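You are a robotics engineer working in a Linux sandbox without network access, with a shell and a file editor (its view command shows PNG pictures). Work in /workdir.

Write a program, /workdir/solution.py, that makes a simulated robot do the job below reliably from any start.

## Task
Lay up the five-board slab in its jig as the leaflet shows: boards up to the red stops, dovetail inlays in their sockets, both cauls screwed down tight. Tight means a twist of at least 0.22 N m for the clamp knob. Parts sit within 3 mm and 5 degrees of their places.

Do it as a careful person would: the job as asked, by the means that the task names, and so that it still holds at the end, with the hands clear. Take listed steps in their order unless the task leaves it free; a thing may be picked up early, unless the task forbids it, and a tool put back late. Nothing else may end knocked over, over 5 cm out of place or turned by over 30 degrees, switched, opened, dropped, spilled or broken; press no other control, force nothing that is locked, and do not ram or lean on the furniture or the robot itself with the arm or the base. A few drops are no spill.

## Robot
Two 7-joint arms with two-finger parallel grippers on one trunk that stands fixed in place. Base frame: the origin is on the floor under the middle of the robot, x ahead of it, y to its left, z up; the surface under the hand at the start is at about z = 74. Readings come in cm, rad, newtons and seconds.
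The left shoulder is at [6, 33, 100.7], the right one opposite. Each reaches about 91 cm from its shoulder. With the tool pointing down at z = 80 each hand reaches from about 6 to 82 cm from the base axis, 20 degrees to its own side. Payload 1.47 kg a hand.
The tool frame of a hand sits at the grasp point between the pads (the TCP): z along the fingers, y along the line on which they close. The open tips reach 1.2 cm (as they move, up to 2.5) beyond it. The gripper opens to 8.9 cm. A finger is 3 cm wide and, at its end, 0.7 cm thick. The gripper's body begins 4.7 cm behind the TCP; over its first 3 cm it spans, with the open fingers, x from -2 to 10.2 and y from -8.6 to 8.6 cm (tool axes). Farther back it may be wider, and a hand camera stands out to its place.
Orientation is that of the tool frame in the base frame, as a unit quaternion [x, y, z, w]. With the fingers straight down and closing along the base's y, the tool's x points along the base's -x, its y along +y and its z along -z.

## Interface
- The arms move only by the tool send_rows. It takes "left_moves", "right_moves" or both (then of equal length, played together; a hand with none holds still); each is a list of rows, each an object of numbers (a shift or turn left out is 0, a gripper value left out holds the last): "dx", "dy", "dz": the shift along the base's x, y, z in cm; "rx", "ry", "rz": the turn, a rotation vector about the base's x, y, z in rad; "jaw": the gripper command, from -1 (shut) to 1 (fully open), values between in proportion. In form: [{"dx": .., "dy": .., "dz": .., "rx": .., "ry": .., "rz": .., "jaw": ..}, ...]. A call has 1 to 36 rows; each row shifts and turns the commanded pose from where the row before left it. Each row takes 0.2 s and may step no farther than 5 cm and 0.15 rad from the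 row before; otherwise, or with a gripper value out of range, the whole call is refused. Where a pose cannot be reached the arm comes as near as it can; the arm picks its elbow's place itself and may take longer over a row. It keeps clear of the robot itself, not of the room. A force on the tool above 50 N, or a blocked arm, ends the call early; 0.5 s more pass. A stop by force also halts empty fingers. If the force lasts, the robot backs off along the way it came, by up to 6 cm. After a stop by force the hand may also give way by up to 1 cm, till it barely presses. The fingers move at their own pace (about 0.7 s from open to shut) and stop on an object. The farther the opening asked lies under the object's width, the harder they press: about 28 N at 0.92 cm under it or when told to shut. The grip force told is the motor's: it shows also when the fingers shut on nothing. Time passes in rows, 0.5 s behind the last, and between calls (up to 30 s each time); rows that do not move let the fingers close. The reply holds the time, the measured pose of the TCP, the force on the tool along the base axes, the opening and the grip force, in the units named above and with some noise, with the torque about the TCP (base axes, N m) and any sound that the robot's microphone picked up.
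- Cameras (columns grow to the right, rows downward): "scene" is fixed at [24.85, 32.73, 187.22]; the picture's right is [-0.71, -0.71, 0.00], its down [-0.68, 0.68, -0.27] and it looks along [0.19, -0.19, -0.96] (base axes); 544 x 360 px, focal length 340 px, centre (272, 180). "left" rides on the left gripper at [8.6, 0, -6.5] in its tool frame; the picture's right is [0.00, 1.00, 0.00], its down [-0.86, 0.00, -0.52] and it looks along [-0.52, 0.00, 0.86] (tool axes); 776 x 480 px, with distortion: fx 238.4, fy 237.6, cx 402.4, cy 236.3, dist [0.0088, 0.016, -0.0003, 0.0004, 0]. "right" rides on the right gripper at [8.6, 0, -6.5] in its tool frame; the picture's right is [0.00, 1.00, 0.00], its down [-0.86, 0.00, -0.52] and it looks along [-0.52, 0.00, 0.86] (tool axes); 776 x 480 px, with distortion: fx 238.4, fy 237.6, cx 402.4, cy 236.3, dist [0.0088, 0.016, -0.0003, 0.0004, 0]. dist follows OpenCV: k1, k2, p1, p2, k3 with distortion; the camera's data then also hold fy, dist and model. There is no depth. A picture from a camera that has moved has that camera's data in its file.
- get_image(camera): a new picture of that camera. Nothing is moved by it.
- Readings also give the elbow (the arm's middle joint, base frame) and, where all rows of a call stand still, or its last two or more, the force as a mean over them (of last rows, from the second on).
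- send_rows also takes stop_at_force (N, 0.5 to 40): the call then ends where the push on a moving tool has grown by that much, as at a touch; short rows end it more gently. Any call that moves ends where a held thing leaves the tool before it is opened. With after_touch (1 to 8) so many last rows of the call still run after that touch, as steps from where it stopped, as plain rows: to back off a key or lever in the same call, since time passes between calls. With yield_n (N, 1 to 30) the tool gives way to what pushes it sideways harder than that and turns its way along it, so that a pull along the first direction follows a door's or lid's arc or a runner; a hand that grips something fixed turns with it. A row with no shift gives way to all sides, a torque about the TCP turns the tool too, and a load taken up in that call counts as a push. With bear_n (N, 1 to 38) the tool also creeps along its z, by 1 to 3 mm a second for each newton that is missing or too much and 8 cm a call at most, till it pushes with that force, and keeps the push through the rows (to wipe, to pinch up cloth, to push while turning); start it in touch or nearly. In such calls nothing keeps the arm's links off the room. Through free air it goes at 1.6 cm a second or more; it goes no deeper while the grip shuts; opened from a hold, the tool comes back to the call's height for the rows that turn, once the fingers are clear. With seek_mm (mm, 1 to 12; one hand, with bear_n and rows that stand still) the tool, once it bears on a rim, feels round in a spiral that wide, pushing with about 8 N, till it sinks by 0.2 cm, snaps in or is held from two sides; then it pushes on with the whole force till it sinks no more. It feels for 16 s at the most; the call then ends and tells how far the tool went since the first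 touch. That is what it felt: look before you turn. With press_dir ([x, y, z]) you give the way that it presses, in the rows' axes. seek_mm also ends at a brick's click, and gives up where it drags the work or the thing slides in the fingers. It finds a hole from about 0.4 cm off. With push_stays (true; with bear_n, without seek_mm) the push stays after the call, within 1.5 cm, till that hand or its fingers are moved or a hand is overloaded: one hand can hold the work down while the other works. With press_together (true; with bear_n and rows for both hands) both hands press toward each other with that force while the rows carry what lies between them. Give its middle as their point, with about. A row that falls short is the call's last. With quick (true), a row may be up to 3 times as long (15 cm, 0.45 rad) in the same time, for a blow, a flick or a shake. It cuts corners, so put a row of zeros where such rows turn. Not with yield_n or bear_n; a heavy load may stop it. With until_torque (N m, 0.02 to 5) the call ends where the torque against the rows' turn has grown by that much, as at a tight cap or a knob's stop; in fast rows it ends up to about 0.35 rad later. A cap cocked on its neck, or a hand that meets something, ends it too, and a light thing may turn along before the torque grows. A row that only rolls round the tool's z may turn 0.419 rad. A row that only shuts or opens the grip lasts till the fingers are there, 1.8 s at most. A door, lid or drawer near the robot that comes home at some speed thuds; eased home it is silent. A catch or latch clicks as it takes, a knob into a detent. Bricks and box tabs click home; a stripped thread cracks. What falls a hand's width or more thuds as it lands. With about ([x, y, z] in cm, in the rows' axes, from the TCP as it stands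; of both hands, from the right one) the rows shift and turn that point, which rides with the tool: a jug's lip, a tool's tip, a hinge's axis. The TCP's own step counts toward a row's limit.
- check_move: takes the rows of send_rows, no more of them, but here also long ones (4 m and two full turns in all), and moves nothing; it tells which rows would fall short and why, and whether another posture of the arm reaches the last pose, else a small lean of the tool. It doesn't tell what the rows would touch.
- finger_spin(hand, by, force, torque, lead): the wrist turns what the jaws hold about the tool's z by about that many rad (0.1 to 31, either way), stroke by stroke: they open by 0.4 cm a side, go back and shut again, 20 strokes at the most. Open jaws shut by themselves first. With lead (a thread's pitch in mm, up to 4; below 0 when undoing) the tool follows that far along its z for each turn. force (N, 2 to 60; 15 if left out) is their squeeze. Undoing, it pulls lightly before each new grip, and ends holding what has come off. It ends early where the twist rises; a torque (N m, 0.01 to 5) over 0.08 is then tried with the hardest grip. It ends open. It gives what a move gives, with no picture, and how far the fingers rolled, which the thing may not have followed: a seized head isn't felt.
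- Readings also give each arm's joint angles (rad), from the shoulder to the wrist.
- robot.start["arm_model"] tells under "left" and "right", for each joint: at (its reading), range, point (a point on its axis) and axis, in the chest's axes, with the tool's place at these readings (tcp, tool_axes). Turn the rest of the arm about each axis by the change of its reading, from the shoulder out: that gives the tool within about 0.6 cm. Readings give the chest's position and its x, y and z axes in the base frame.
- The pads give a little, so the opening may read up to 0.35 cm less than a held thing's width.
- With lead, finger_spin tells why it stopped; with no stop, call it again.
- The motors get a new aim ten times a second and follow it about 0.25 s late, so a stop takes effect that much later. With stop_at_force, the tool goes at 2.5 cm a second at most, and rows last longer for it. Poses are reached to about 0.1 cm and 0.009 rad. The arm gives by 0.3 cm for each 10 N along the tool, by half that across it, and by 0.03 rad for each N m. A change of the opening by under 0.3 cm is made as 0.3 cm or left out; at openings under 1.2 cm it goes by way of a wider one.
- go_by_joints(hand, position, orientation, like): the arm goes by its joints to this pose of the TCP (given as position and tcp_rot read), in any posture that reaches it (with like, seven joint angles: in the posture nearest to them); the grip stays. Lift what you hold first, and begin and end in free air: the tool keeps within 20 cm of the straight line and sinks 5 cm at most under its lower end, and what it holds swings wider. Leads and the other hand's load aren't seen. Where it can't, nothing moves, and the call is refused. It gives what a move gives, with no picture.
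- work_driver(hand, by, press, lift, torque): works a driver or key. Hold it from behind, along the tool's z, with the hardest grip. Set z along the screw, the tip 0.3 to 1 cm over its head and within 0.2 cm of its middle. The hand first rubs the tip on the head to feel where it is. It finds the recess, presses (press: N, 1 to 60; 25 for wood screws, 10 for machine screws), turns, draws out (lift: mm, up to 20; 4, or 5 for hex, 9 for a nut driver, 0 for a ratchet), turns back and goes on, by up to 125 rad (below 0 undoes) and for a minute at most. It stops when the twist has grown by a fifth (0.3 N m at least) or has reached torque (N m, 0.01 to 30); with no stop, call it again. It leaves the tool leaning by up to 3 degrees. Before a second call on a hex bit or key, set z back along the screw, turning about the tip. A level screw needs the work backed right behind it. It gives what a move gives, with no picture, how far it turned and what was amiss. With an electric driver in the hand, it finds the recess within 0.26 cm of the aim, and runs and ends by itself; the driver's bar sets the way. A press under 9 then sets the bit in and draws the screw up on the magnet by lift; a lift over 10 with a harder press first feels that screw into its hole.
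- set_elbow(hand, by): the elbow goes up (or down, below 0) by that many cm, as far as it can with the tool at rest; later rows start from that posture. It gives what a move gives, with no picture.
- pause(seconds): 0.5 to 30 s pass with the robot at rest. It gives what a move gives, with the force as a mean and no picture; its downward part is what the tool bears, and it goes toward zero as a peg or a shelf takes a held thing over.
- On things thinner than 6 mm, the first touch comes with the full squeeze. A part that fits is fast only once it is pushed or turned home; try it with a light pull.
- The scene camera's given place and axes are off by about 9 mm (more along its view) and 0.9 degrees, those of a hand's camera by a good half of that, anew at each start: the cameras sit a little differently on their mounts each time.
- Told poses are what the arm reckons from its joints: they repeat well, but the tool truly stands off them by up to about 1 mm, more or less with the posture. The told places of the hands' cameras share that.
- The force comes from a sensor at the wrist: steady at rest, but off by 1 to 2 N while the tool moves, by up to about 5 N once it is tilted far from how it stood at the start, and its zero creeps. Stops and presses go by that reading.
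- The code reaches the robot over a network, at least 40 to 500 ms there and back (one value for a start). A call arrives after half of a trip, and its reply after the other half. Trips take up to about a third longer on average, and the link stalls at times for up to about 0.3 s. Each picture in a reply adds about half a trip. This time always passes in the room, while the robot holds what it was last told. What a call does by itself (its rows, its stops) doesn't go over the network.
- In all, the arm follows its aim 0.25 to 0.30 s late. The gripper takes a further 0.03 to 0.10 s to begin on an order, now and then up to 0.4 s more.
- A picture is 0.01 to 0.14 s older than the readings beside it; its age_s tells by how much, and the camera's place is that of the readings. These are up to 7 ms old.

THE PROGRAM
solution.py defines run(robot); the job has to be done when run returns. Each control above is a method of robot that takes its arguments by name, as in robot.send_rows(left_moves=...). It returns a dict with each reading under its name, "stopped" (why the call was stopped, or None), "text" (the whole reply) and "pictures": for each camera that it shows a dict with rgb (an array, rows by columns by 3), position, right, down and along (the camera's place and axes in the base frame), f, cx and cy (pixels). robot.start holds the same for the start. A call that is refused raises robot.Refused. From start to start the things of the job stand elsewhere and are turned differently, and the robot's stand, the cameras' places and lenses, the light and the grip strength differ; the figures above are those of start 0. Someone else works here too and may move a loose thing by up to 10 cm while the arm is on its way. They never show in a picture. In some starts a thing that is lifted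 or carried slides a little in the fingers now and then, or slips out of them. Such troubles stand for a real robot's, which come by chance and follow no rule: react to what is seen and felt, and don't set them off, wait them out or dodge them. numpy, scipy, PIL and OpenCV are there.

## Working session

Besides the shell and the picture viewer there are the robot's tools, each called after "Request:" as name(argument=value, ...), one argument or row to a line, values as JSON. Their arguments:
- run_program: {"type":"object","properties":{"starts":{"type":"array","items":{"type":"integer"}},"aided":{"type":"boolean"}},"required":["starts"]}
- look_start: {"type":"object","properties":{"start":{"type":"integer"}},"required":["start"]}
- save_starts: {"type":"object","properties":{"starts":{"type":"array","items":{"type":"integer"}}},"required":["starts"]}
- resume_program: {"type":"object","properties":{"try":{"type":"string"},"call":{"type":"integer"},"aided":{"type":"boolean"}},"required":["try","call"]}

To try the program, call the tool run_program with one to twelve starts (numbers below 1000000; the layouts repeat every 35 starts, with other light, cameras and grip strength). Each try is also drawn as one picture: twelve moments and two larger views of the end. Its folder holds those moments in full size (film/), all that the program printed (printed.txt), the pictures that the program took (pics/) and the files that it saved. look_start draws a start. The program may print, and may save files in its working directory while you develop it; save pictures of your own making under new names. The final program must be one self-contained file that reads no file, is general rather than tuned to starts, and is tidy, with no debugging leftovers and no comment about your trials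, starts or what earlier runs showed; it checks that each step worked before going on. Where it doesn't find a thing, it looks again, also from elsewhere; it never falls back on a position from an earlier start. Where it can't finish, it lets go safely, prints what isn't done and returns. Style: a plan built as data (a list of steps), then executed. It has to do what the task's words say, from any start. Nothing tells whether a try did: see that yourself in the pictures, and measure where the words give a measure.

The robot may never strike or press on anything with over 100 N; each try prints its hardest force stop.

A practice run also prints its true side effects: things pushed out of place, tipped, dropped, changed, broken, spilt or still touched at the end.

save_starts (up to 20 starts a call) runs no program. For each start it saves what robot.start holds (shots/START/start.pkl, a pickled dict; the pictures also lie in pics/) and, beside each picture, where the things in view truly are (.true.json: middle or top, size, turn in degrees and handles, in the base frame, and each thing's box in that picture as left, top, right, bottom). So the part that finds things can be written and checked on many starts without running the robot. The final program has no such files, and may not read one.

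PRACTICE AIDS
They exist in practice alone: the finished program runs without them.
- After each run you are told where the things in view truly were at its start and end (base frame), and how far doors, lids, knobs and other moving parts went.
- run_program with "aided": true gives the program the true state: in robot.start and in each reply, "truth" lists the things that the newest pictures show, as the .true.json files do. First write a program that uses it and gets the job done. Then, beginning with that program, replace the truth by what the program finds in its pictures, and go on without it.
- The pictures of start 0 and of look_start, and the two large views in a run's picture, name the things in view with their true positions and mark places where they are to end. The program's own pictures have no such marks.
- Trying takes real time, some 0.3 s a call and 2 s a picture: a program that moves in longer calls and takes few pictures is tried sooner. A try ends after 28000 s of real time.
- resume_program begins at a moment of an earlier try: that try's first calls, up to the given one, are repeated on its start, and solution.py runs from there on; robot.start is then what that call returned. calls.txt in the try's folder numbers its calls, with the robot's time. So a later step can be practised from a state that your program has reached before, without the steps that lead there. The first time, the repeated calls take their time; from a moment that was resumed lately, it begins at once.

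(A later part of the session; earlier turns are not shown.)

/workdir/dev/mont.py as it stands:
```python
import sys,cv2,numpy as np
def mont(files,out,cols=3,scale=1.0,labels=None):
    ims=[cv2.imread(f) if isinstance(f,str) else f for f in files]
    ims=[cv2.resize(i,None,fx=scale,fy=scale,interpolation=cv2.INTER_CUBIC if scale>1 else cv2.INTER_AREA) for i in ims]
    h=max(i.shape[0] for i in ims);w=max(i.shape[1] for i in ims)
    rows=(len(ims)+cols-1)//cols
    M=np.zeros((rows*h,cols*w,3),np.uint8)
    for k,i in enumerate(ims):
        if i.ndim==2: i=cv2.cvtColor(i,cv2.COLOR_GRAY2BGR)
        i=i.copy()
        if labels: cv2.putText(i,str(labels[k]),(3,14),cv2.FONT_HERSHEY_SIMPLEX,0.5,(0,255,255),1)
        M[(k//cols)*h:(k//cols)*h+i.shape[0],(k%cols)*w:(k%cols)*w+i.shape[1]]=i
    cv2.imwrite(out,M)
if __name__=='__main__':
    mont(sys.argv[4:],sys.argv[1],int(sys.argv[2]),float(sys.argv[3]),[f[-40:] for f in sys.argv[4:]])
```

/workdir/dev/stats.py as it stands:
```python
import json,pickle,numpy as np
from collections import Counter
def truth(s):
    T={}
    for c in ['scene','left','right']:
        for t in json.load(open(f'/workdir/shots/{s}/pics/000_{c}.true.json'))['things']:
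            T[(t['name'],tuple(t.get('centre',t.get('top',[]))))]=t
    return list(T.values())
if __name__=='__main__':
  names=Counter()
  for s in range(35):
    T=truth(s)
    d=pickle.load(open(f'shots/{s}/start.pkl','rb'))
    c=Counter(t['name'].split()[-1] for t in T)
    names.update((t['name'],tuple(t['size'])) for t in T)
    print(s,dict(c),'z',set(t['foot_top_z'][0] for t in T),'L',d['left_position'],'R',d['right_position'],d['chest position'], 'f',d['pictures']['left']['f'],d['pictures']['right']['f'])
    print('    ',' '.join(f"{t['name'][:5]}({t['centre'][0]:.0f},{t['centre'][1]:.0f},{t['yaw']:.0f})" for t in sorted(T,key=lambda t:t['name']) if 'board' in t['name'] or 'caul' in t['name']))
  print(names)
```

View /workdir/runs/003_start9/pics/000_left.png

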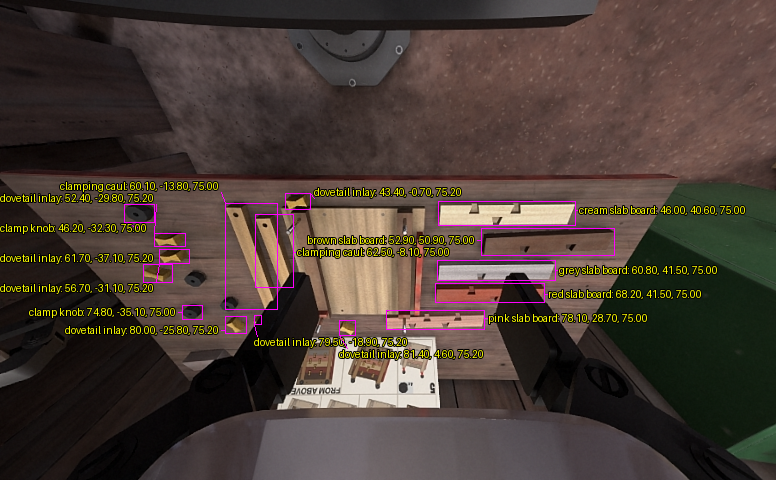

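```bash
cd /workdir; cat > dev/stats2.py <<'E'
from stats import *
for s in range(35):
    T=truth(s)
    print(s,' '.join(f"{t['name'].split()[-1][0]}({t['centre'][0]:.0f},{t['centre'][1]:.0f})" for t in sorted(T,key=lambda t:(t['name'],t['centre'][1])) if 'inlay' in t['name'] or 'knob' in t['name']))
E
python3 dev/stats2.py
```

```text
0 k(50,-39) k(34,-29) i(37,-48) i(66,-34) i(57,-31) i(55,-25) i(47,-24) i(32,-23) i(72,-15)
1 k(45,-40) k(29,-29) i(68,-41) i(39,-39) i(57,-36) i(43,-29) i(72,-28) i(37,-24) i(63,9)
2 k(62,-55) k(81,-52) i(65,-40) i(48,-38) i(57,-38) i(59,-31) i(44,-31) i(53,-31) i(73,-30)
3 k(42,-33) k(66,-28) i(51,-44) i(56,-37) i(88,-37) i(75,-35) i(48,-27) i(44,-10) i(81,6)
4 k(49,-51) k(59,-39) i(61,-57) i(37,-50) i(56,-44) i(38,-42) i(51,-37) i(35,-37) i(58,-9)
5 k(69,-28) k(47,-18) i(45,-32) i(62,-28) i(78,-20) i(37,-2) i(76,4) i(37,14) i(74,15)
6 k(43,-50) k(46,-30) i(55,-45) i(48,-44) i(79,-33) i(56,-29) i(39,-27) i(63,-26) i(37,6)
7 k(72,-40) k(52,-23) i(46,-47) i(47,-41) i(32,-34) i(56,-30) i(36,-26) i(44,-25) i(71,-19)
8 k(48,-25) k(64,-16) i(43,-39) i(57,-38) i(54,-32) i(34,-27) i(21,-25) i(56,-18) i(73,-13)
9 k(75,-35) k(46,-32) i(62,-37) i(57,-31) i(52,-30) i(80,-26) i(80,-19) i(43,-1) i(81,5)
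10 k(58,-53) k(79,-36) i(72,-52) i(52,-46) i(60,-40) i(41,-33) i(70,-33) i(48,-32) i(72,-19)
11 k(55,-48) k(50,-38) i(72,-53) i(64,-44) i(80,-39) i(56,-38) i(62,-38) i(42,-38) i(74,-6)
12 k(62,-26) k(74,-23) i(61,-45) i(50,-38) i(56,-33) i(48,-26) i(56,-23) i(43,-10) i(44,-5)
13 k(58,-25) k(72,-24) i(54,-34) i(78,-34) i(71,-32) i(88,-27) i(48,-23) i(64,-22) i(87,-19)
14 k(68,-38) k(51,-35) i(47,-45) i(41,-44) i(78,-36) i(72,-30) i(44,-25) i(85,-15) i(36,-15)
15 k(48,-33) k(86,-23) i(66,-45) i(58,-36) i(69,-36) i(79,-34) i(43,-21) i(68,-19) i(55,-18)
16 k(66,-39) k(70,-17) i(49,-47) i(44,-42) i(37,-32) i(60,-28) i(69,-28) i(33,-9) i(71,-8)
17 k(78,-49) k(60,-27) i(52,-48) i(72,-39) i(49,-37) i(75,-33) i(83,-30) i(49,-28) i(48,-21)
18 k(52,-33) k(76,-26) i(61,-44) i(45,-41) i(80,-38) i(63,-36) i(58,-26) i(91,-18) i(42,-2)
19 k(52,-32) k(68,-31) i(47,-43) i(83,-41) i(46,-37) i(40,-37) i(76,-29) i(61,-28) i(81,-25)
20 k(54,-26) k(73,-16) i(56,-38) i(65,-24) i(79,-20) i(45,-18) i(59,-16) i(54,-16) i(87,-7)
21 k(33,-37) k(58,-35) i(52,-55) i(37,-44) i(49,-40) i(66,-35) i(72,-31) i(74,-22) i(69,1)
22 k(81,-40) k(62,-38) i(64,-52) i(56,-41) i(43,-36) i(52,-32) i(68,-32) i(78,-30) i(38,-12)
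23 k(57,-51) k(75,-36) i(55,-44) i(55,-37) i(61,-34) i(59,-28) i(76,-27) i(46,-26) i(80,-7)
24 k(50,-57) k(70,-44) i(67,-61) i(72,-51) i(54,-45) i(66,-37) i(86,-36) i(46,-33) i(80,-2)
25 k(51,-53) k(70,-36) i(67,-55) i(63,-48) i(46,-41) i(61,-32) i(84,-27) i(77,-24) i(74,-13)
26 k(36,-50) k(47,-35) i(65,-56) i(51,-49) i(33,-42) i(54,-42) i(40,-41) i(67,-36) i(61,-13)
27 k(69,-28) k(60,-19) i(49,-33) i(60,-29) i(72,-20) i(89,-18) i(54,-14) i(81,-6) i(42,16)
28 k(48,-42) k(82,-24) i(60,-47) i(50,-32) i(59,-28) i(71,-24) i(57,-21) i(82,-17) i(37,-2)
29 k(64,-23) k(88,-11) i(70,-39) i(44,-28) i(76,-27) i(76,-17) i(61,-16) i(70,-16) i(79,-4)
30 k(67,-51) k(52,-38) i(55,-43) i(61,-34) i(87,-32) i(53,-30) i(46,-28) i(62,-28) i(85,-22)
31 k(44,-37) k(58,-34) i(48,-53) i(37,-41) i(65,-33) i(77,-27) i(87,-25) i(38,-17) i(71,-9)
32 k(46,-43) k(45,-35) i(62,-52) i(49,-49) i(68,-44) i(64,-37) i(33,-35) i(52,-35) i(68,-23)
33 k(41,-50) k(56,-36) i(61,-42) i(67,-41) i(72,-40) i(81,-35) i(39,-23) i(37,-17) i(38,-10)
34 k(90,-16) k(53,-15) i(88,-27) i(67,-26) i(47,-24) i(81,-21) i(65,-18) i(72,-16) i(45,-2)
```

```bash
cd /workdir; cat > dev/geo.py <<'E'
import numpy as np,cv2,json,pickle
class Cam:
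    def __init__(s,d):
        s.p=np.array(d['position'],float); s.R=np.array([d['right'],d['down'],d['along']],float)
        u,_,v=np.linalg.svd(s.R); s.R=u@v
        s.K=np.array([[d['f'],0,d['cx']],[0,d.get('fy',d['f']),d['cy']],[0,0,1.]]); s.dist=np.array(d.get('dist',[0]*5),float)
        s.rgb=d.get('rgb')
    def ray(s,uv):
        uv=np.array(uv,float).reshape(-1,1,2)
        n=cv2.undistortPointsIter(uv,s.K,s.dist,None,None,(3,50,1e-9)).reshape(-1,2)
        return np.c_[n,np.ones(len(n))]@s.R
    def onz(s,uv,z):
        r=s.ray(uv); return s.p+r*((z-s.p[2])/r[:,2:3])
    def proj(s,P):
        q=(np.array(P,float).reshape(-1,3)-s.p)@s.R.T
        x=q[:,0]/q[:,2];y=q[:,1]/q[:,2];r2=x*x+y*y;k1,k2,p1,p2,k3=s.dist
        g=1+k1*r2+k2*r2*r2+k3*r2**3
        xd=x*g+2*p1*x*y+p2*(r2+2*x*x);yd=y*g+p1*(r2+2*y*y)+2*p2*x*y
        o=np.c_[xd*s.K[0,0]+s.K[0,2],yd*s.K[1,1]+s.K[1,2]]
        o[q[:,2]<=0.1]=-1e4
        return o
    def rect(s,O,U,V,nu,nv,interp=cv2.INTER_CUBIC):
        g=np.array(O)+np.arange(nu)[None,:,None]*np.array(U)+np.arange(nv)[:,None,None]*np.array(V)
        m=s.proj(g.reshape(-1,3)).reshape(nv,nu,2).astype(np.float32)
        return cv2.remap(s.rgb,m[...,0],m[...,1],interp)
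    def top(s,x0,x1,y0,y1,z,res):
        # picture: up=+x, left=+y
        return s.rect([x1,y1,z],[0,-res,0],[-res,0,0],int((y1-y0)/res),int((x1-x0)/res))
def load(path):
    d=json.load(open(path[:-4]+'.json')); d['rgb']=cv2.imread(path)[...,::-1].copy(); return Cam(d)
def tri(obs):
    A=np.zeros((3,3));b=np.zeros(3)
    for c,uv in obs:
        r=c.ray(uv)[0];r/=np.linalg.norm(r);M=np.eye(3)-np.outer(r,r);A+=M;b+=M@c.p
    return np.linalg.solve(A,b)
def save(f,rgb): cv2.imwrite(f,rgb[...,::-1] if rgb.ndim==3 else rgb)
E
cd dev; python3 -c "
from geo import *
S=load('../shots/0/pics/000_scene.png');L=load('../shots/0/pics/000_left.png');R=load('../shots/0/pics/000_right.png')
print(tri([(S,(247,130)),(L,(286,275))]))
print(S.onz([(247,130),(153,198)],74),L.onz([(286,275),(497,282)],74))
for z in (90,95,100,105): print(S.onz([(86,138),(206,50)],z))
print(tri([(L,(369,8)),(R,(695,113))]))
"

```

```text
[64.29112865  3.86096699 79.72296488]
[[67.09245308  3.21034662 74.        ]
 [71.66705829 43.34020118 74.        ]] [[68.4869605  -0.58598119 74.        ]
 [70.13691572 42.24700218 74.        ]]
[[94.32605857 44.30599347 90.        ]
 [91.65325414 -3.02231099 90.        ]]
[[90.75292246 43.71064306 95.        ]
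 [88.21757968 -1.18357868 95.        ]]
[[ 87.17978634  43.11529264 100.        ]
 [ 84.78190522   0.65515363 100.        ]]
[[ 83.60665023  42.51994223 105.        ]
 [ 81.34623077   2.49388593 105.        ]]
[30.77512736 19.8258045  82.51318159]
```

```bash
cd /workdir; cat > dev/lib0.py <<'E'
import numpy as np, cv2, pickle
from scipy.spatial.transform import Rotation as Rot
DOWN=Rot.from_quat([0,1,0,0])
CAM=np.array([8.6,0,-6.5])
def ori(yaw=0,pitch=0,roll=0):
    return Rot.from_euler('z',yaw,degrees=True)*Rot.from_euler('y',pitch,degrees=True)*Rot.from_euler('x',roll,degrees=True)*DOWN
class Bot:
    def __init__(s,robot):
        s.r=robot; s.last=robot.start
    def pose(s,h): return np.array(s.last[h+'_position']),Rot.from_quat(s.last[h+'_tcp_rot'])
    def send(s,h,rows,**k):
        s.last=s.r.send_rows(**{h+'_moves':rows},**k); return s.last
    def goto(s,h,p,R,step=4,jaw=None,**k):
        p0,R0=s.pose(h); d=np.array(p)-p0; w=(R*R0.inv()).as_rotvec()
        n=int(max(1,np.ceil(np.linalg.norm(d)/step),np.ceil(np.linalg.norm(w)/0.14)))
        row=dict(zip(['dx','dy','dz','rx','ry','rz'],map(float,np.r_[d,w]/n)))
        if jaw is not None: row['jaw']=jaw
        r=s.send(h,[row]*n,**k)
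        p1,R1=s.pose(h)
        print(h,'goto',np.round(p,2),'err',np.round(p1-p,2),np.round((R1*R.inv()).as_rotvec(),3),r['stopped'],'F',r[h+'_force'],'t',r['clock'],list(r.get('pictures',{})))
        return r
    def camto(s,h,c,R):
        s.goto(h,np.array(c)-R.apply(CAM),R)
        return s.r.get_image(camera=h)
E
cat dev/lib0.py - > solution.py <<'E'
def run(robot):
    b=Bot(robot)
    print([m for m in dir(robot) if not m.startswith('_')])
    print(robot.start.get('truth'))
    R=ori(0,-29)
    r=b.camto('left',[55,21,100],R)
    print(r.keys(), r['text'])
    print(b.last['text'])
    for z in (92,83):
        for y in (36,26,16,6):
            x=69+(z-74)*0.58
            b.camto('left',[x-17*0.87,y,z+17*0.5],R)
    b.camto('left',[50,10,108],ori(0,31))
    b.camto('left',[45,10,98],ori(0,31))
    b.camto('left',[45,38,100],ori(0,31))
    b.camto('right',[45,-28,102],ori(0,31))
E
```

```text
(no output)
```

Request:
run_program(
  starts=[0],
  aided=true,
)

```text
start 0: the program ran to its end; ended at 29 s after 26 calls; force stops 0; side effects: none; picture: runs/004_start0/film.png
truly, at the start (base frame, cm): grey slab board middle [45.8, 38.3, 75.0], turned -95.0 degrees; dovetail inlay middle [36.9, -47.8, 75.2], turned -168.0 degrees; dovetail inlay middle [31.8, -22.6, 75.2], turned -141.0 degrees; pink slab board middle [60.9, 38.3, 75.0], turned -93.0 degrees; dovetail inlay middle [72.0, -15.4, 75.2], turned -31.0 degrees; dovetail inlay middle [65.5, -34.0, 75.2], turned 158.0 degrees; cream slab board middle [30.0, 38.7, 75.0], turned -97.0 degrees; dovetail inlay middle [54.8, -24.9, 75.2], turned 22.0 degrees; red slab board middle [53.2, 41.5, 75.0], turned 91.0 degrees; dovetail inlay middle [57.3, -30.7, 75.2], turned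 9.0 degrees; dovetail inlay middle [46.6, -24.0, 75.2], turned 69.0 degrees; brown slab board middle [38.0, 39.3, 75.0], turned -92.0 degrees; clamping caul middle [48.0, -7.8, 75.0], turned -96.0 degrees; clamping caul middle [45.5, -15.7, 75.0], turned -90.0 degrees; clamp knob middle [33.7, -28.9, 75.0], turned -156.0 degrees; clamp knob middle [49.5, -39.2, 75.0], turned 98.0 degrees
truly, at the end (base frame, cm): grey slab board middle [45.8, 38.3, 75.0], turned -95.0 degrees; dovetail inlay middle [36.9, -47.8, 75.2], turned -168.0 degrees; dovetail inlay middle [31.8, -22.6, 75.2], turned -141.0 degrees; pink slab board middle [60.9, 38.3, 75.0], turned -93.0 degrees; dovetail inlay middle [72.0, -15.4, 75.2], turned -31.0 degrees; dovetail inlay middle [65.5, -34.0, 75.2], turned 158.0 degrees; cream slab board middle [30.0, 38.7, 75.0], turned -97.0 degrees; dovetail inlay middle [54.8, -24.9, 75.2], turned 22.0 degrees; red slab board middle [53.2, 41.5, 75.0], turned 91.0 degrees; dovetail inlay middle [57.3, -30.7, 75.2], turned 9.0 degrees; dovetail inlay middle [46.6, -24.0, 75.2], turned 69.0 degrees; brown slab board middle [38.0, 39.3, 75.0], turned -92.0 degrees; clamping caul middle [48.0, -7.8, 75.0], turned -96.0 degrees; clamping caul middle [45.5, -15.7, 75.0], turned -90.0 degrees; clamp knob middle [33.7, -28.9, 75.0], turned -156.0 degrees; clamp knob middle [49.5, -39.2, 75.0], turned 98.0 degrees
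'size': [3.6, 3.6, 2.1], 'yaw': -156.0, 'tilt': 0, 'foot_top_z': [74.0, 76.1]}, {'name': 'clamp knob', 'centre': [49.5, -39.2, 75.0], 'size': [3.6, 3.6, 2.1], 'yaw': 98.0, 'tilt': 0, 'foot_top_z': [74.0, 76.1]}]
left goto [65.67 21.   98.48] err [0.02 0.06 0.07] [-0.001  0.009  0.002] None F [-0.2, -0.2, 0.3] t 1.9 []
dict_keys(['stopped', 'text', 'taken', 'truth', 'pictures']) taken
clock: 1.9
left_position: [65.69, 21.06, 98.55]
left_tcp_rot: [-0.001, 0.969, 0.0, 0.246]
left_force: [-0.2, -0.2, 0.3]
left_wrist_torque: [0.01, -0.01, 0.03]
left_gripper_width: 8.88
left_gripper_force: 0.0
left_joint angles: [1.112, 0.255, -0.941, 1.986, 0.185, 0.52, -3.04]
left_elbow: [14.41, 25.61, 128.29]
right_position: [36.92, -12.92, 107.31]
right_tcp_rot: [-0.001, 1.0, 0.0, 0.0]
right_force: [0.2, 0.2, -0.1]
right_wrist_torque: [-0.01, 0.05, 0.0]
right_gripper_width: 8.88
right_gripper_force: 0.0
right_joint angles: [1.072, -0.41, -0.398, 2.103, -0.157, 1.422, -2.416]
right_elbow: [4.31, -40.3, 129.48]
left joints allow a turn about the tool's z of: [0.0, -6.283]
chest position: [-0.02, 0.0, 100.72]
chest axes: [[1.0, 0.0, 0.0001], [0.0, 1.0, 0.0], [-0.0001, 0.0, 1.0]]
left goto [75.32 36.   98.98] err [ 0.09 -0.19  0.08] [ 0.005 -0.01  -0.005] None F [0.0, -0.4, 0.0] t 3.7 []
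left goto [75.32 26.   98.98] err [-0.08  0.1  -0.14] [-0.004  0.001 -0.001] None F [-0.9, 0.0, -0.1] t 5.2 []
left goto [75.32 16.   98.98] err [0.03 0.2  0.1 ] [-0.001 -0.001  0.004] None F [0.1, -0.4, 0.1] t 7.4 []
left goto [75.32  6.   98.98] err [-0.   -0.22 -0.03] [-0.002  0.001  0.001] None F [0.0, 0.1, 0.0] t 9.7 []
left goto [70.1  36.   89.98] err [ 0.06 -0.1  -0.03] [-0.001  0.001  0.002] None F [-0.3, -0.1, 0.0] t 12.9 []
left goto [70.1  26.   89.98] err [0.02 0.27 0.02] [0.    0.001 0.006] None F [0.1, 0.9, 0.2] t 14.3 []
left goto [70.1  16.   89.98] err [-0.06  0.01 -0.  ] [ 0.001  0.003 -0.01 ] None F [0.1, -0.3, -0.1] t 16.6 []
left goto [70.1   6.   89.98] err [-0.02 -0.02  0.03] [ 0.002 -0.001  0.001] None F [-0.1, -0.2, 0.2] t 18.2 []
left goto [54.02 10.   98.  ] err [ 0.02 -0.04  0.03] [ 0.002 -0.005 -0.001] None F [-0.4, -0.5, -0.3] t 20.6 []
left goto [49.02 10.   88.  ] err [-0.02 -0.09 -0.11] [ 0.001  0.006 -0.002] None F [0.0, -0.1, 0.0] t 22.8 []
left goto [49.02 38.   90.  ] err [ 0.01 -0.15 -0.01] [-0.002 -0.001 -0.001] None F [0.2, -0.5, 0.0] t 26.1 []
right goto [ 49.02 -28.    92.  ] err [0.05 0.03 0.07] [ 0.005 -0.001 -0.005] None F [0.8, 0.0, -0.1] t 28.4 []
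```

```bash
cd /workdir; ls runs/004_start0 runs/004_start0/pics; head -c 400 runs/004_start0/printed.txt; cat runs/004_start0/calls.txt | head -5 | cut -c1-200; cd dev; python3 -c "
from geo import *
from mont import mont
import glob
fs=sorted(glob.glob('../runs/004_start0/pics/*left.png'))
ims=[cv2.imread(f)[::-1,::-1][60:,100:660] for f in fs[2:10]]
mont(ims,'../view/m.png',4,0.9)
cv2.imwrite('../view/a.png',cv2.resize(cv2.imread(fs[1])[::-1,::-1],None,fx=2,fy=2,interpolation=cv2.INTER_CUBIC))
"
```

```text
runs/004_start0:
calls.txt
film
film.png
pics
printed.txt
solution.py

runs/004_start0/pics:
000_left.json
000_left.png
000_right.json
000_right.png
000_scene.json
000_scene.png
002_left.json
002_left.png
004_left.json
004_left.png
007_left.json
007_left.png
009_left.json
009_left.png
011_left.json
011_left.png
014_left.json
014_left.png
016_left.json
016_left.png
018_left.json
018_left.png
021_left.json
021_left.png
023_left.json
023_left.png
025_left.json
025_left.png
028_left.json
028_left.png
030_right.json
030_right.png
['Refused', 'start']
[{'name': 'grey slab board', 'centre': [45.8, 38.3, 75.0], 'size': [26.0, 4.4, 2.0], 'yaw': -95.0, 'tilt': 0, 'foot_top_z': [74.0, 76.0]}, {'name': 'dovetail inlay', 'centre': [36.9, -47.8, 75.2], 'size': [2.0, 3.6, 2.4], 'yaw': -168.0, 'tilt': 0, 'foot_top_z': [74.0, 76.4]}, {'name': 'dovetail inlay', 'centre': [31.8, -22.6, 75.2], 'size': [2.0, 3.6, 2.4], 'yaw': -141.0, 'til1 1.9 s send_rows
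2 2.0 s get_image
3 3.7 s send_rows
4 3.8 s get_image
5 5.2 s send_rows
```

View /workdir/view/a.png

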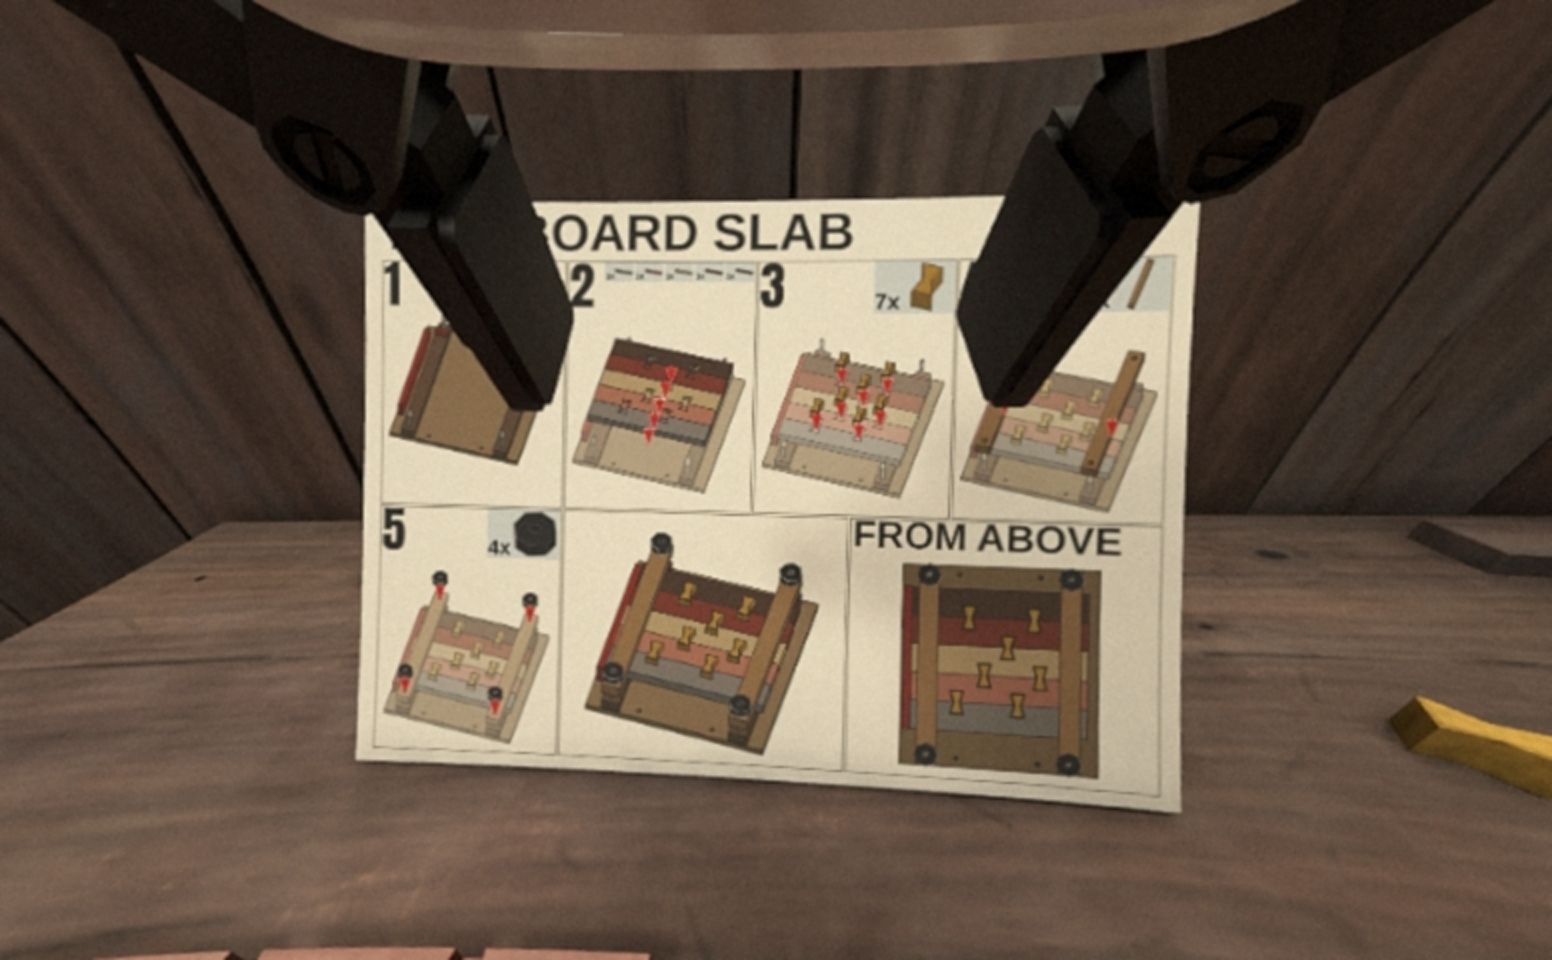

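View /workdir/view/m.png

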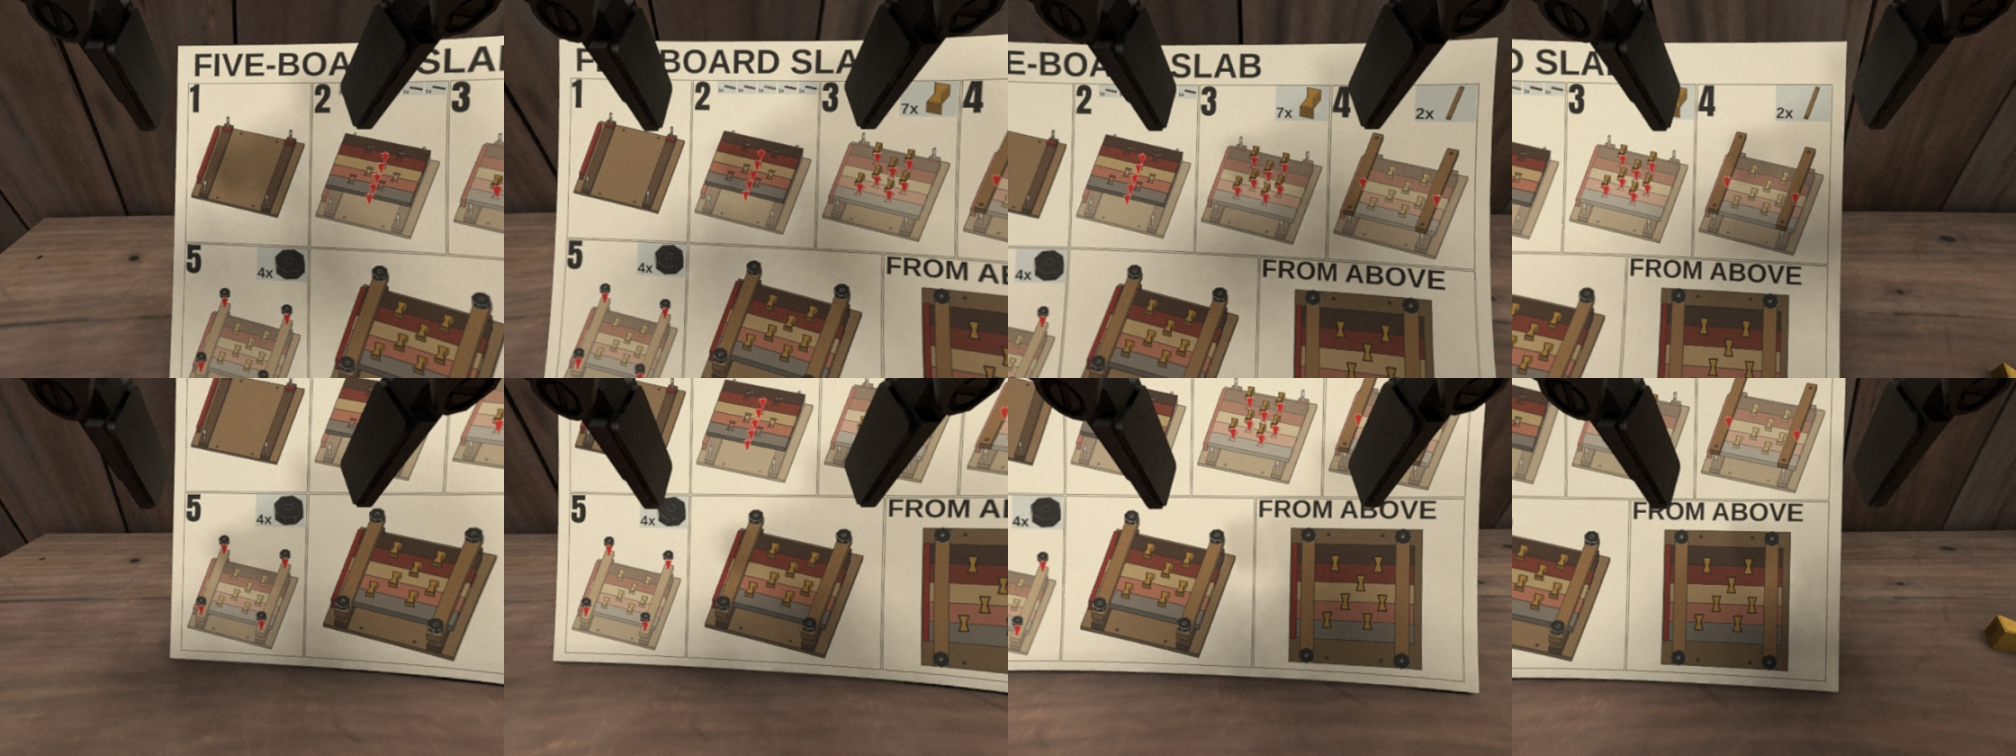

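```bash
cd /workdir/dev; python3 -c "
from geo import *
from mont import mont
import glob
d='../runs/004_start0/pics/'
ims=[cv2.imread(d+f)[::-1,::-1] for f in ['023_left.png','025_left.png','028_left.png','030_right.png']]
mont(ims,'../view/m.png',2,1.25)
cv2.imwrite('../view/a.png',cv2.resize(cv2.imread(d+'021_left.png')[::-1,::-1][190:400,100:440],None,fx=4,fy=4,interpolation=cv2.INTER_CUBIC))
"
```

```text
(no output)
```

View /workdir/view/m.png

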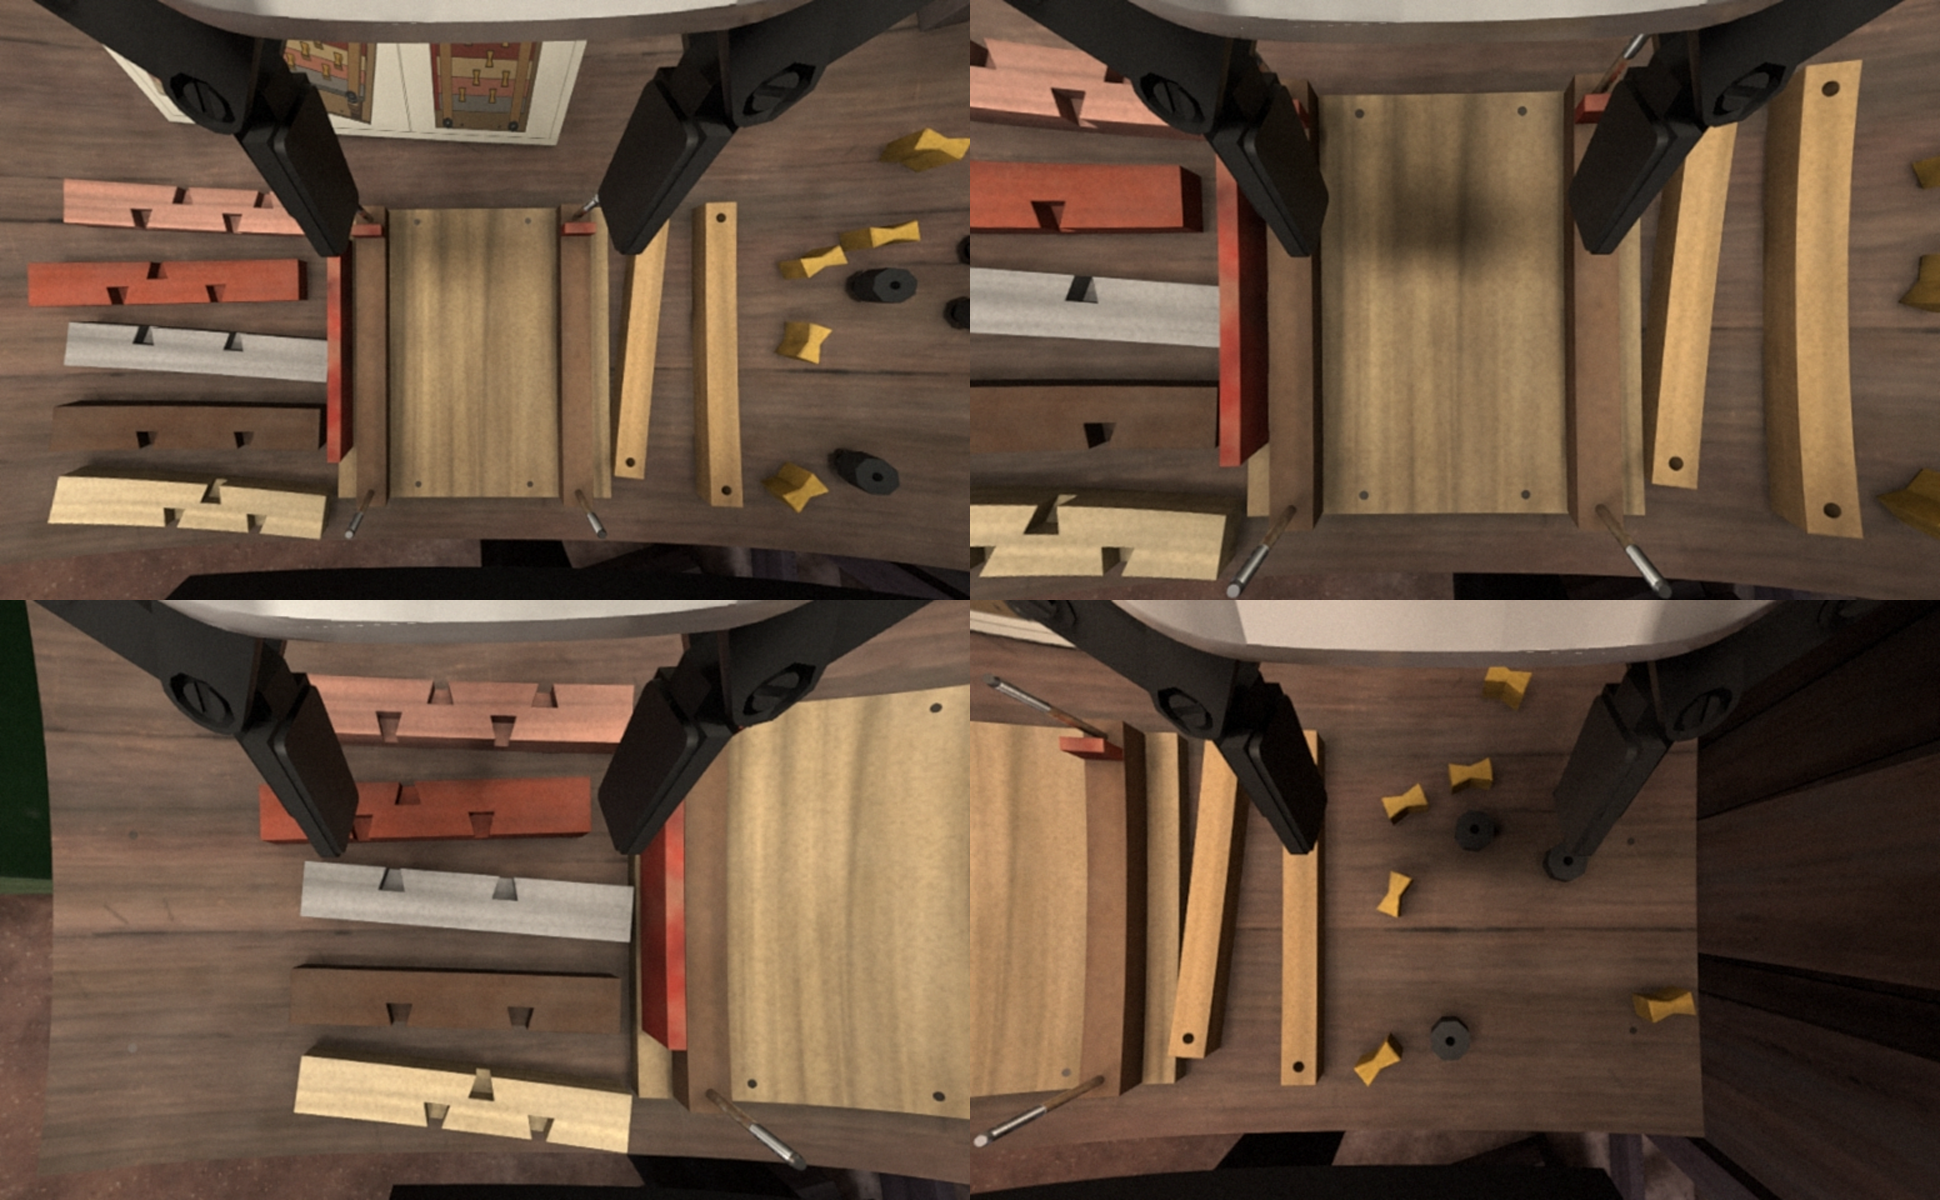

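View /workdir/view/a.png

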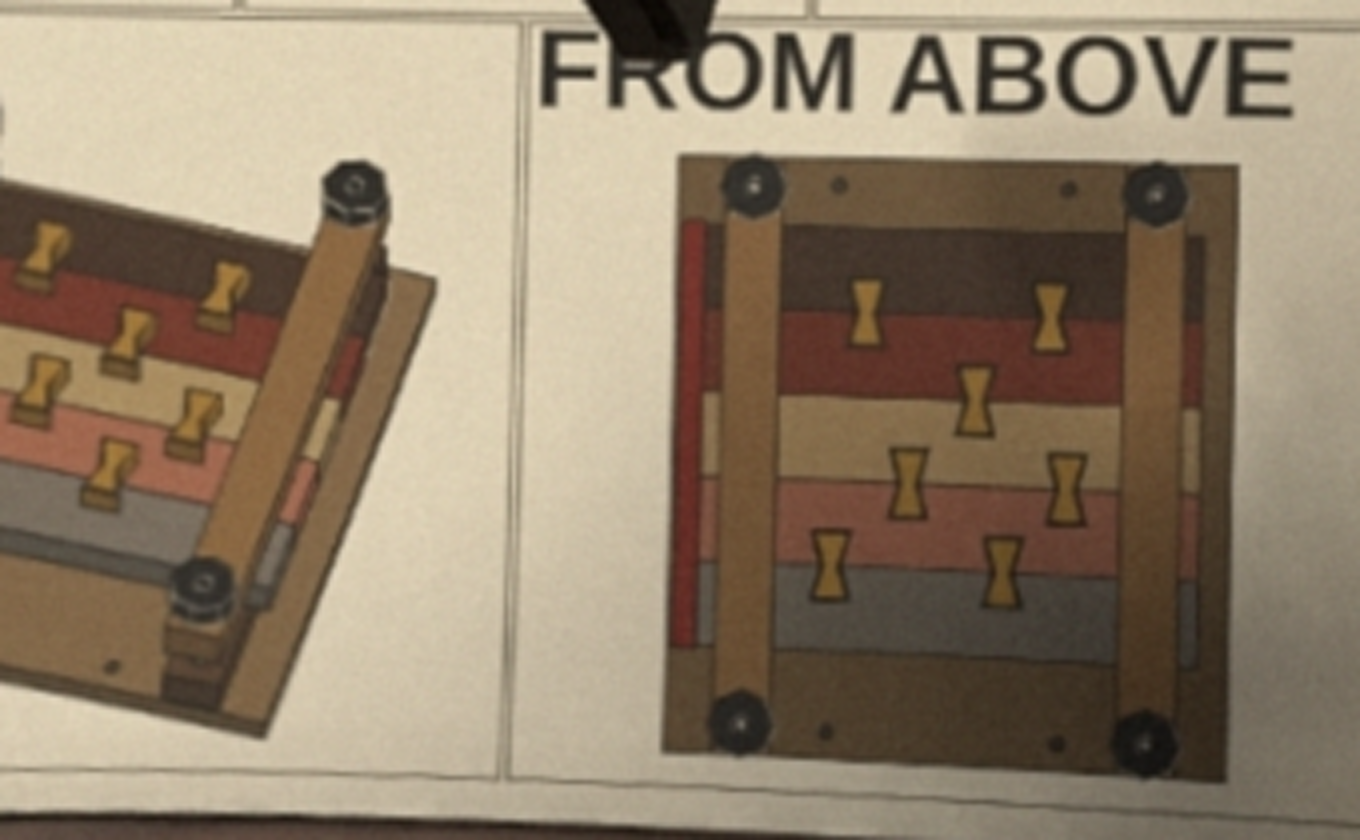

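View /workdir/runs/004_start0/film.png

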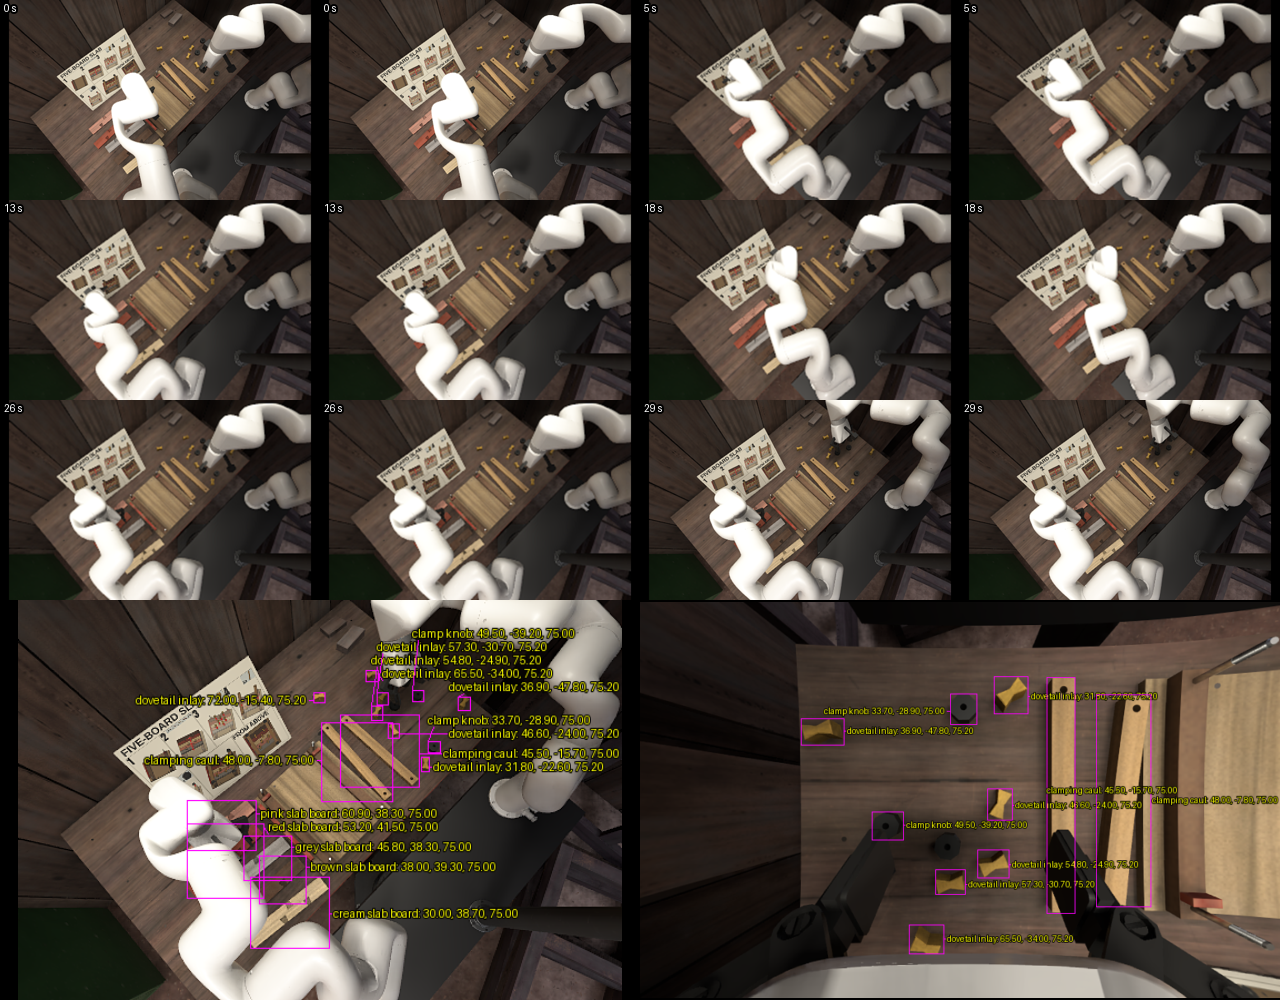

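```bash
cd /workdir; cat > dev/lib0.py <<'E'
import numpy as np, cv2, pickle, time
from scipy.spatial.transform import Rotation as Rot
R0=Rot.from_quat([1,0,0,0])
CAM=np.array([8.6,0,-6.5])
SH={'left':np.array([6,33,100.7]),'right':np.array([6,-33,100.7])}
def ori(yaw=0,tilt=0,lean=0):
    return Rot.from_euler('ZYX',[yaw,-tilt,lean],degrees=True)*R0
class Bot:
    def __init__(s,robot):
        s.r=robot; s.last=robot.start
    def pose(s,h): return np.array(s.last[h+'_position']),Rot.from_quat(s.last[h+'_tcp_rot'])
    def ang(s,h):
        p,R=s.pose(h); a=(R*R0.inv()).as_euler('ZYX',degrees=True); a[1]*=-1
        d=p-SH[h]; g=np.degrees(np.arctan2(d[1],d[0])+s.last[h+'_joint angles'][6]*(1 if h=='left' else -1))
        a[0]+=360*np.round((g-a[0])/360); return a
    def send(s,h,rows,**k):
        s.last=s.r.send_rows(**{h+'_moves':rows},**k); return s.last
    def rep(s,h,tag=''):
        r=s.last
        print(tag,h,r[h+'_position'],np.round(s.ang(h),1),'F',r[h+'_force'],'T',r[h+'_wrist_torque'],'w',r[h+'_gripper_width'],r[h+'_gripper_force'],r['stopped'],'t',r['clock'])
    def goto(s,h,p,a,step=4,jaw=None,**k):
        p0,Ra=s.pose(h); a0=s.ang(h); a=np.r_[a,0,0][:3].astype(float); d=np.array(p)-p0
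        n=int(max(1,np.ceil(np.linalg.norm(d)/step),np.ceil(np.radians(np.linalg.norm(a-a0))/0.13)))
        rows=[]
        for i in range(1,n+1):
            Rb=ori(*(a0+(a-a0)*i/n))
            rows.append(dict(zip(['dx','dy','dz','rx','ry','rz'],map(float,np.r_[d/n,(Rb*Ra.inv()).as_rotvec()])))); Ra=Rb
        if jaw is not None: rows[0]['jaw']=jaw
        for i in range(0,n,36): r=s.send(h,rows[i:i+36],**k)
        p1,R1=s.pose(h)
        print(h,'goto',np.round(p,2),a,'err',np.round(p1-p,2),np.round((R1*Ra.inv()).as_rotvec(),3),r['stopped'],'q',r[h+'_joint angles'])
        return r
    def look(s,h,target,dist,a):
        R=ori(*a); c=np.array(target)-dist*R.apply([-0.515,0,0.857])
        s.goto(h,c-R.apply(CAM),a)
        p=np.array(s.last[h+'_position'])
        s.last=s.r.pause(seconds=0.5); print('   settle',np.round(s.last[h+'_position']-p,2))
        return s.r.get_image(camera=h)
E
cat dev/lib0.py - > solution.py <<'E'
def run(robot):
    b=Bot(robot)
    J=[45,9.5,76]
    b.goto('right',[40,-35,105],[90])
    for d,a in [(32,(-150,10)),(30,(-90,10)),(30,(-90,40)),(30,(0,31)),(24,(0,31)),(30,(0,0)),(30,(0,55)),(30,(90,10)),(30,(90,40))]:
        b.look('left',J,d,a)
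    for x in (30,38,46,53,61):
        b.look('left',[x,39,76],16,(0,31))
    b.goto('left',[45,39,100],(0,0))
    b.goto('left',[40,45,105],(0,0))
    for d,a in [(30,(150,10)),(30,(90,10)),(30,(90,40)),(30,(0,31)),(30,(0,0)),(30,(0,55)),(30,(-90,20))]:
        b.look('right',J,d,a)
    for t,d,a in [((46.6,-24,76.4),15,(0,31)),((33.7,-28.9,76),15,(0,31)),((45.5,-15.7,76),17,(90,31)),((33.7,-28.9,76),18,(90,-20)),((50,-30,76),18,(90,-20))]:
        b.look('right',t,d,a)
    b.goto('right',[45,-20,100],(0,0))
    b.goto('right',[45,9.5,100],(0,0))
    b.goto('right',[50,9.5,79.5],(0,0))
    for j in (1,0.6,0.3,0,-0.2,-0.35,-0.55,-1):
        b.send('right',[{'jaw':j}])
        b.goto('right',[50,9.5,78],(0,0))
        b.send('right',[{'dz':-0.1}]*30,stop_at_force=3); b.rep('right','touch %s'%j)
        if j==1: print(b.last['text'][:300])
        b.last=robot.pause(seconds=0.5); b.rep('right','   ')
        robot.get_image(camera='right')
        b.goto('right',[50,9.5,79.5],(0,0))
    b.goto('right',[45,9.5,100],(0,0))
    b.goto('right',[50,-12,100],(0,0))
    b.look('left',[50,-12,106],30,(-90,110))
    b.goto('right',[50,-12,100],(-90,0))
    robot.get_image(camera='left')
    for j in (0,1):
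        b.send('right',[{'jaw':j}]); robot.get_image(camera='left')
E
```

```text
(no output)
```

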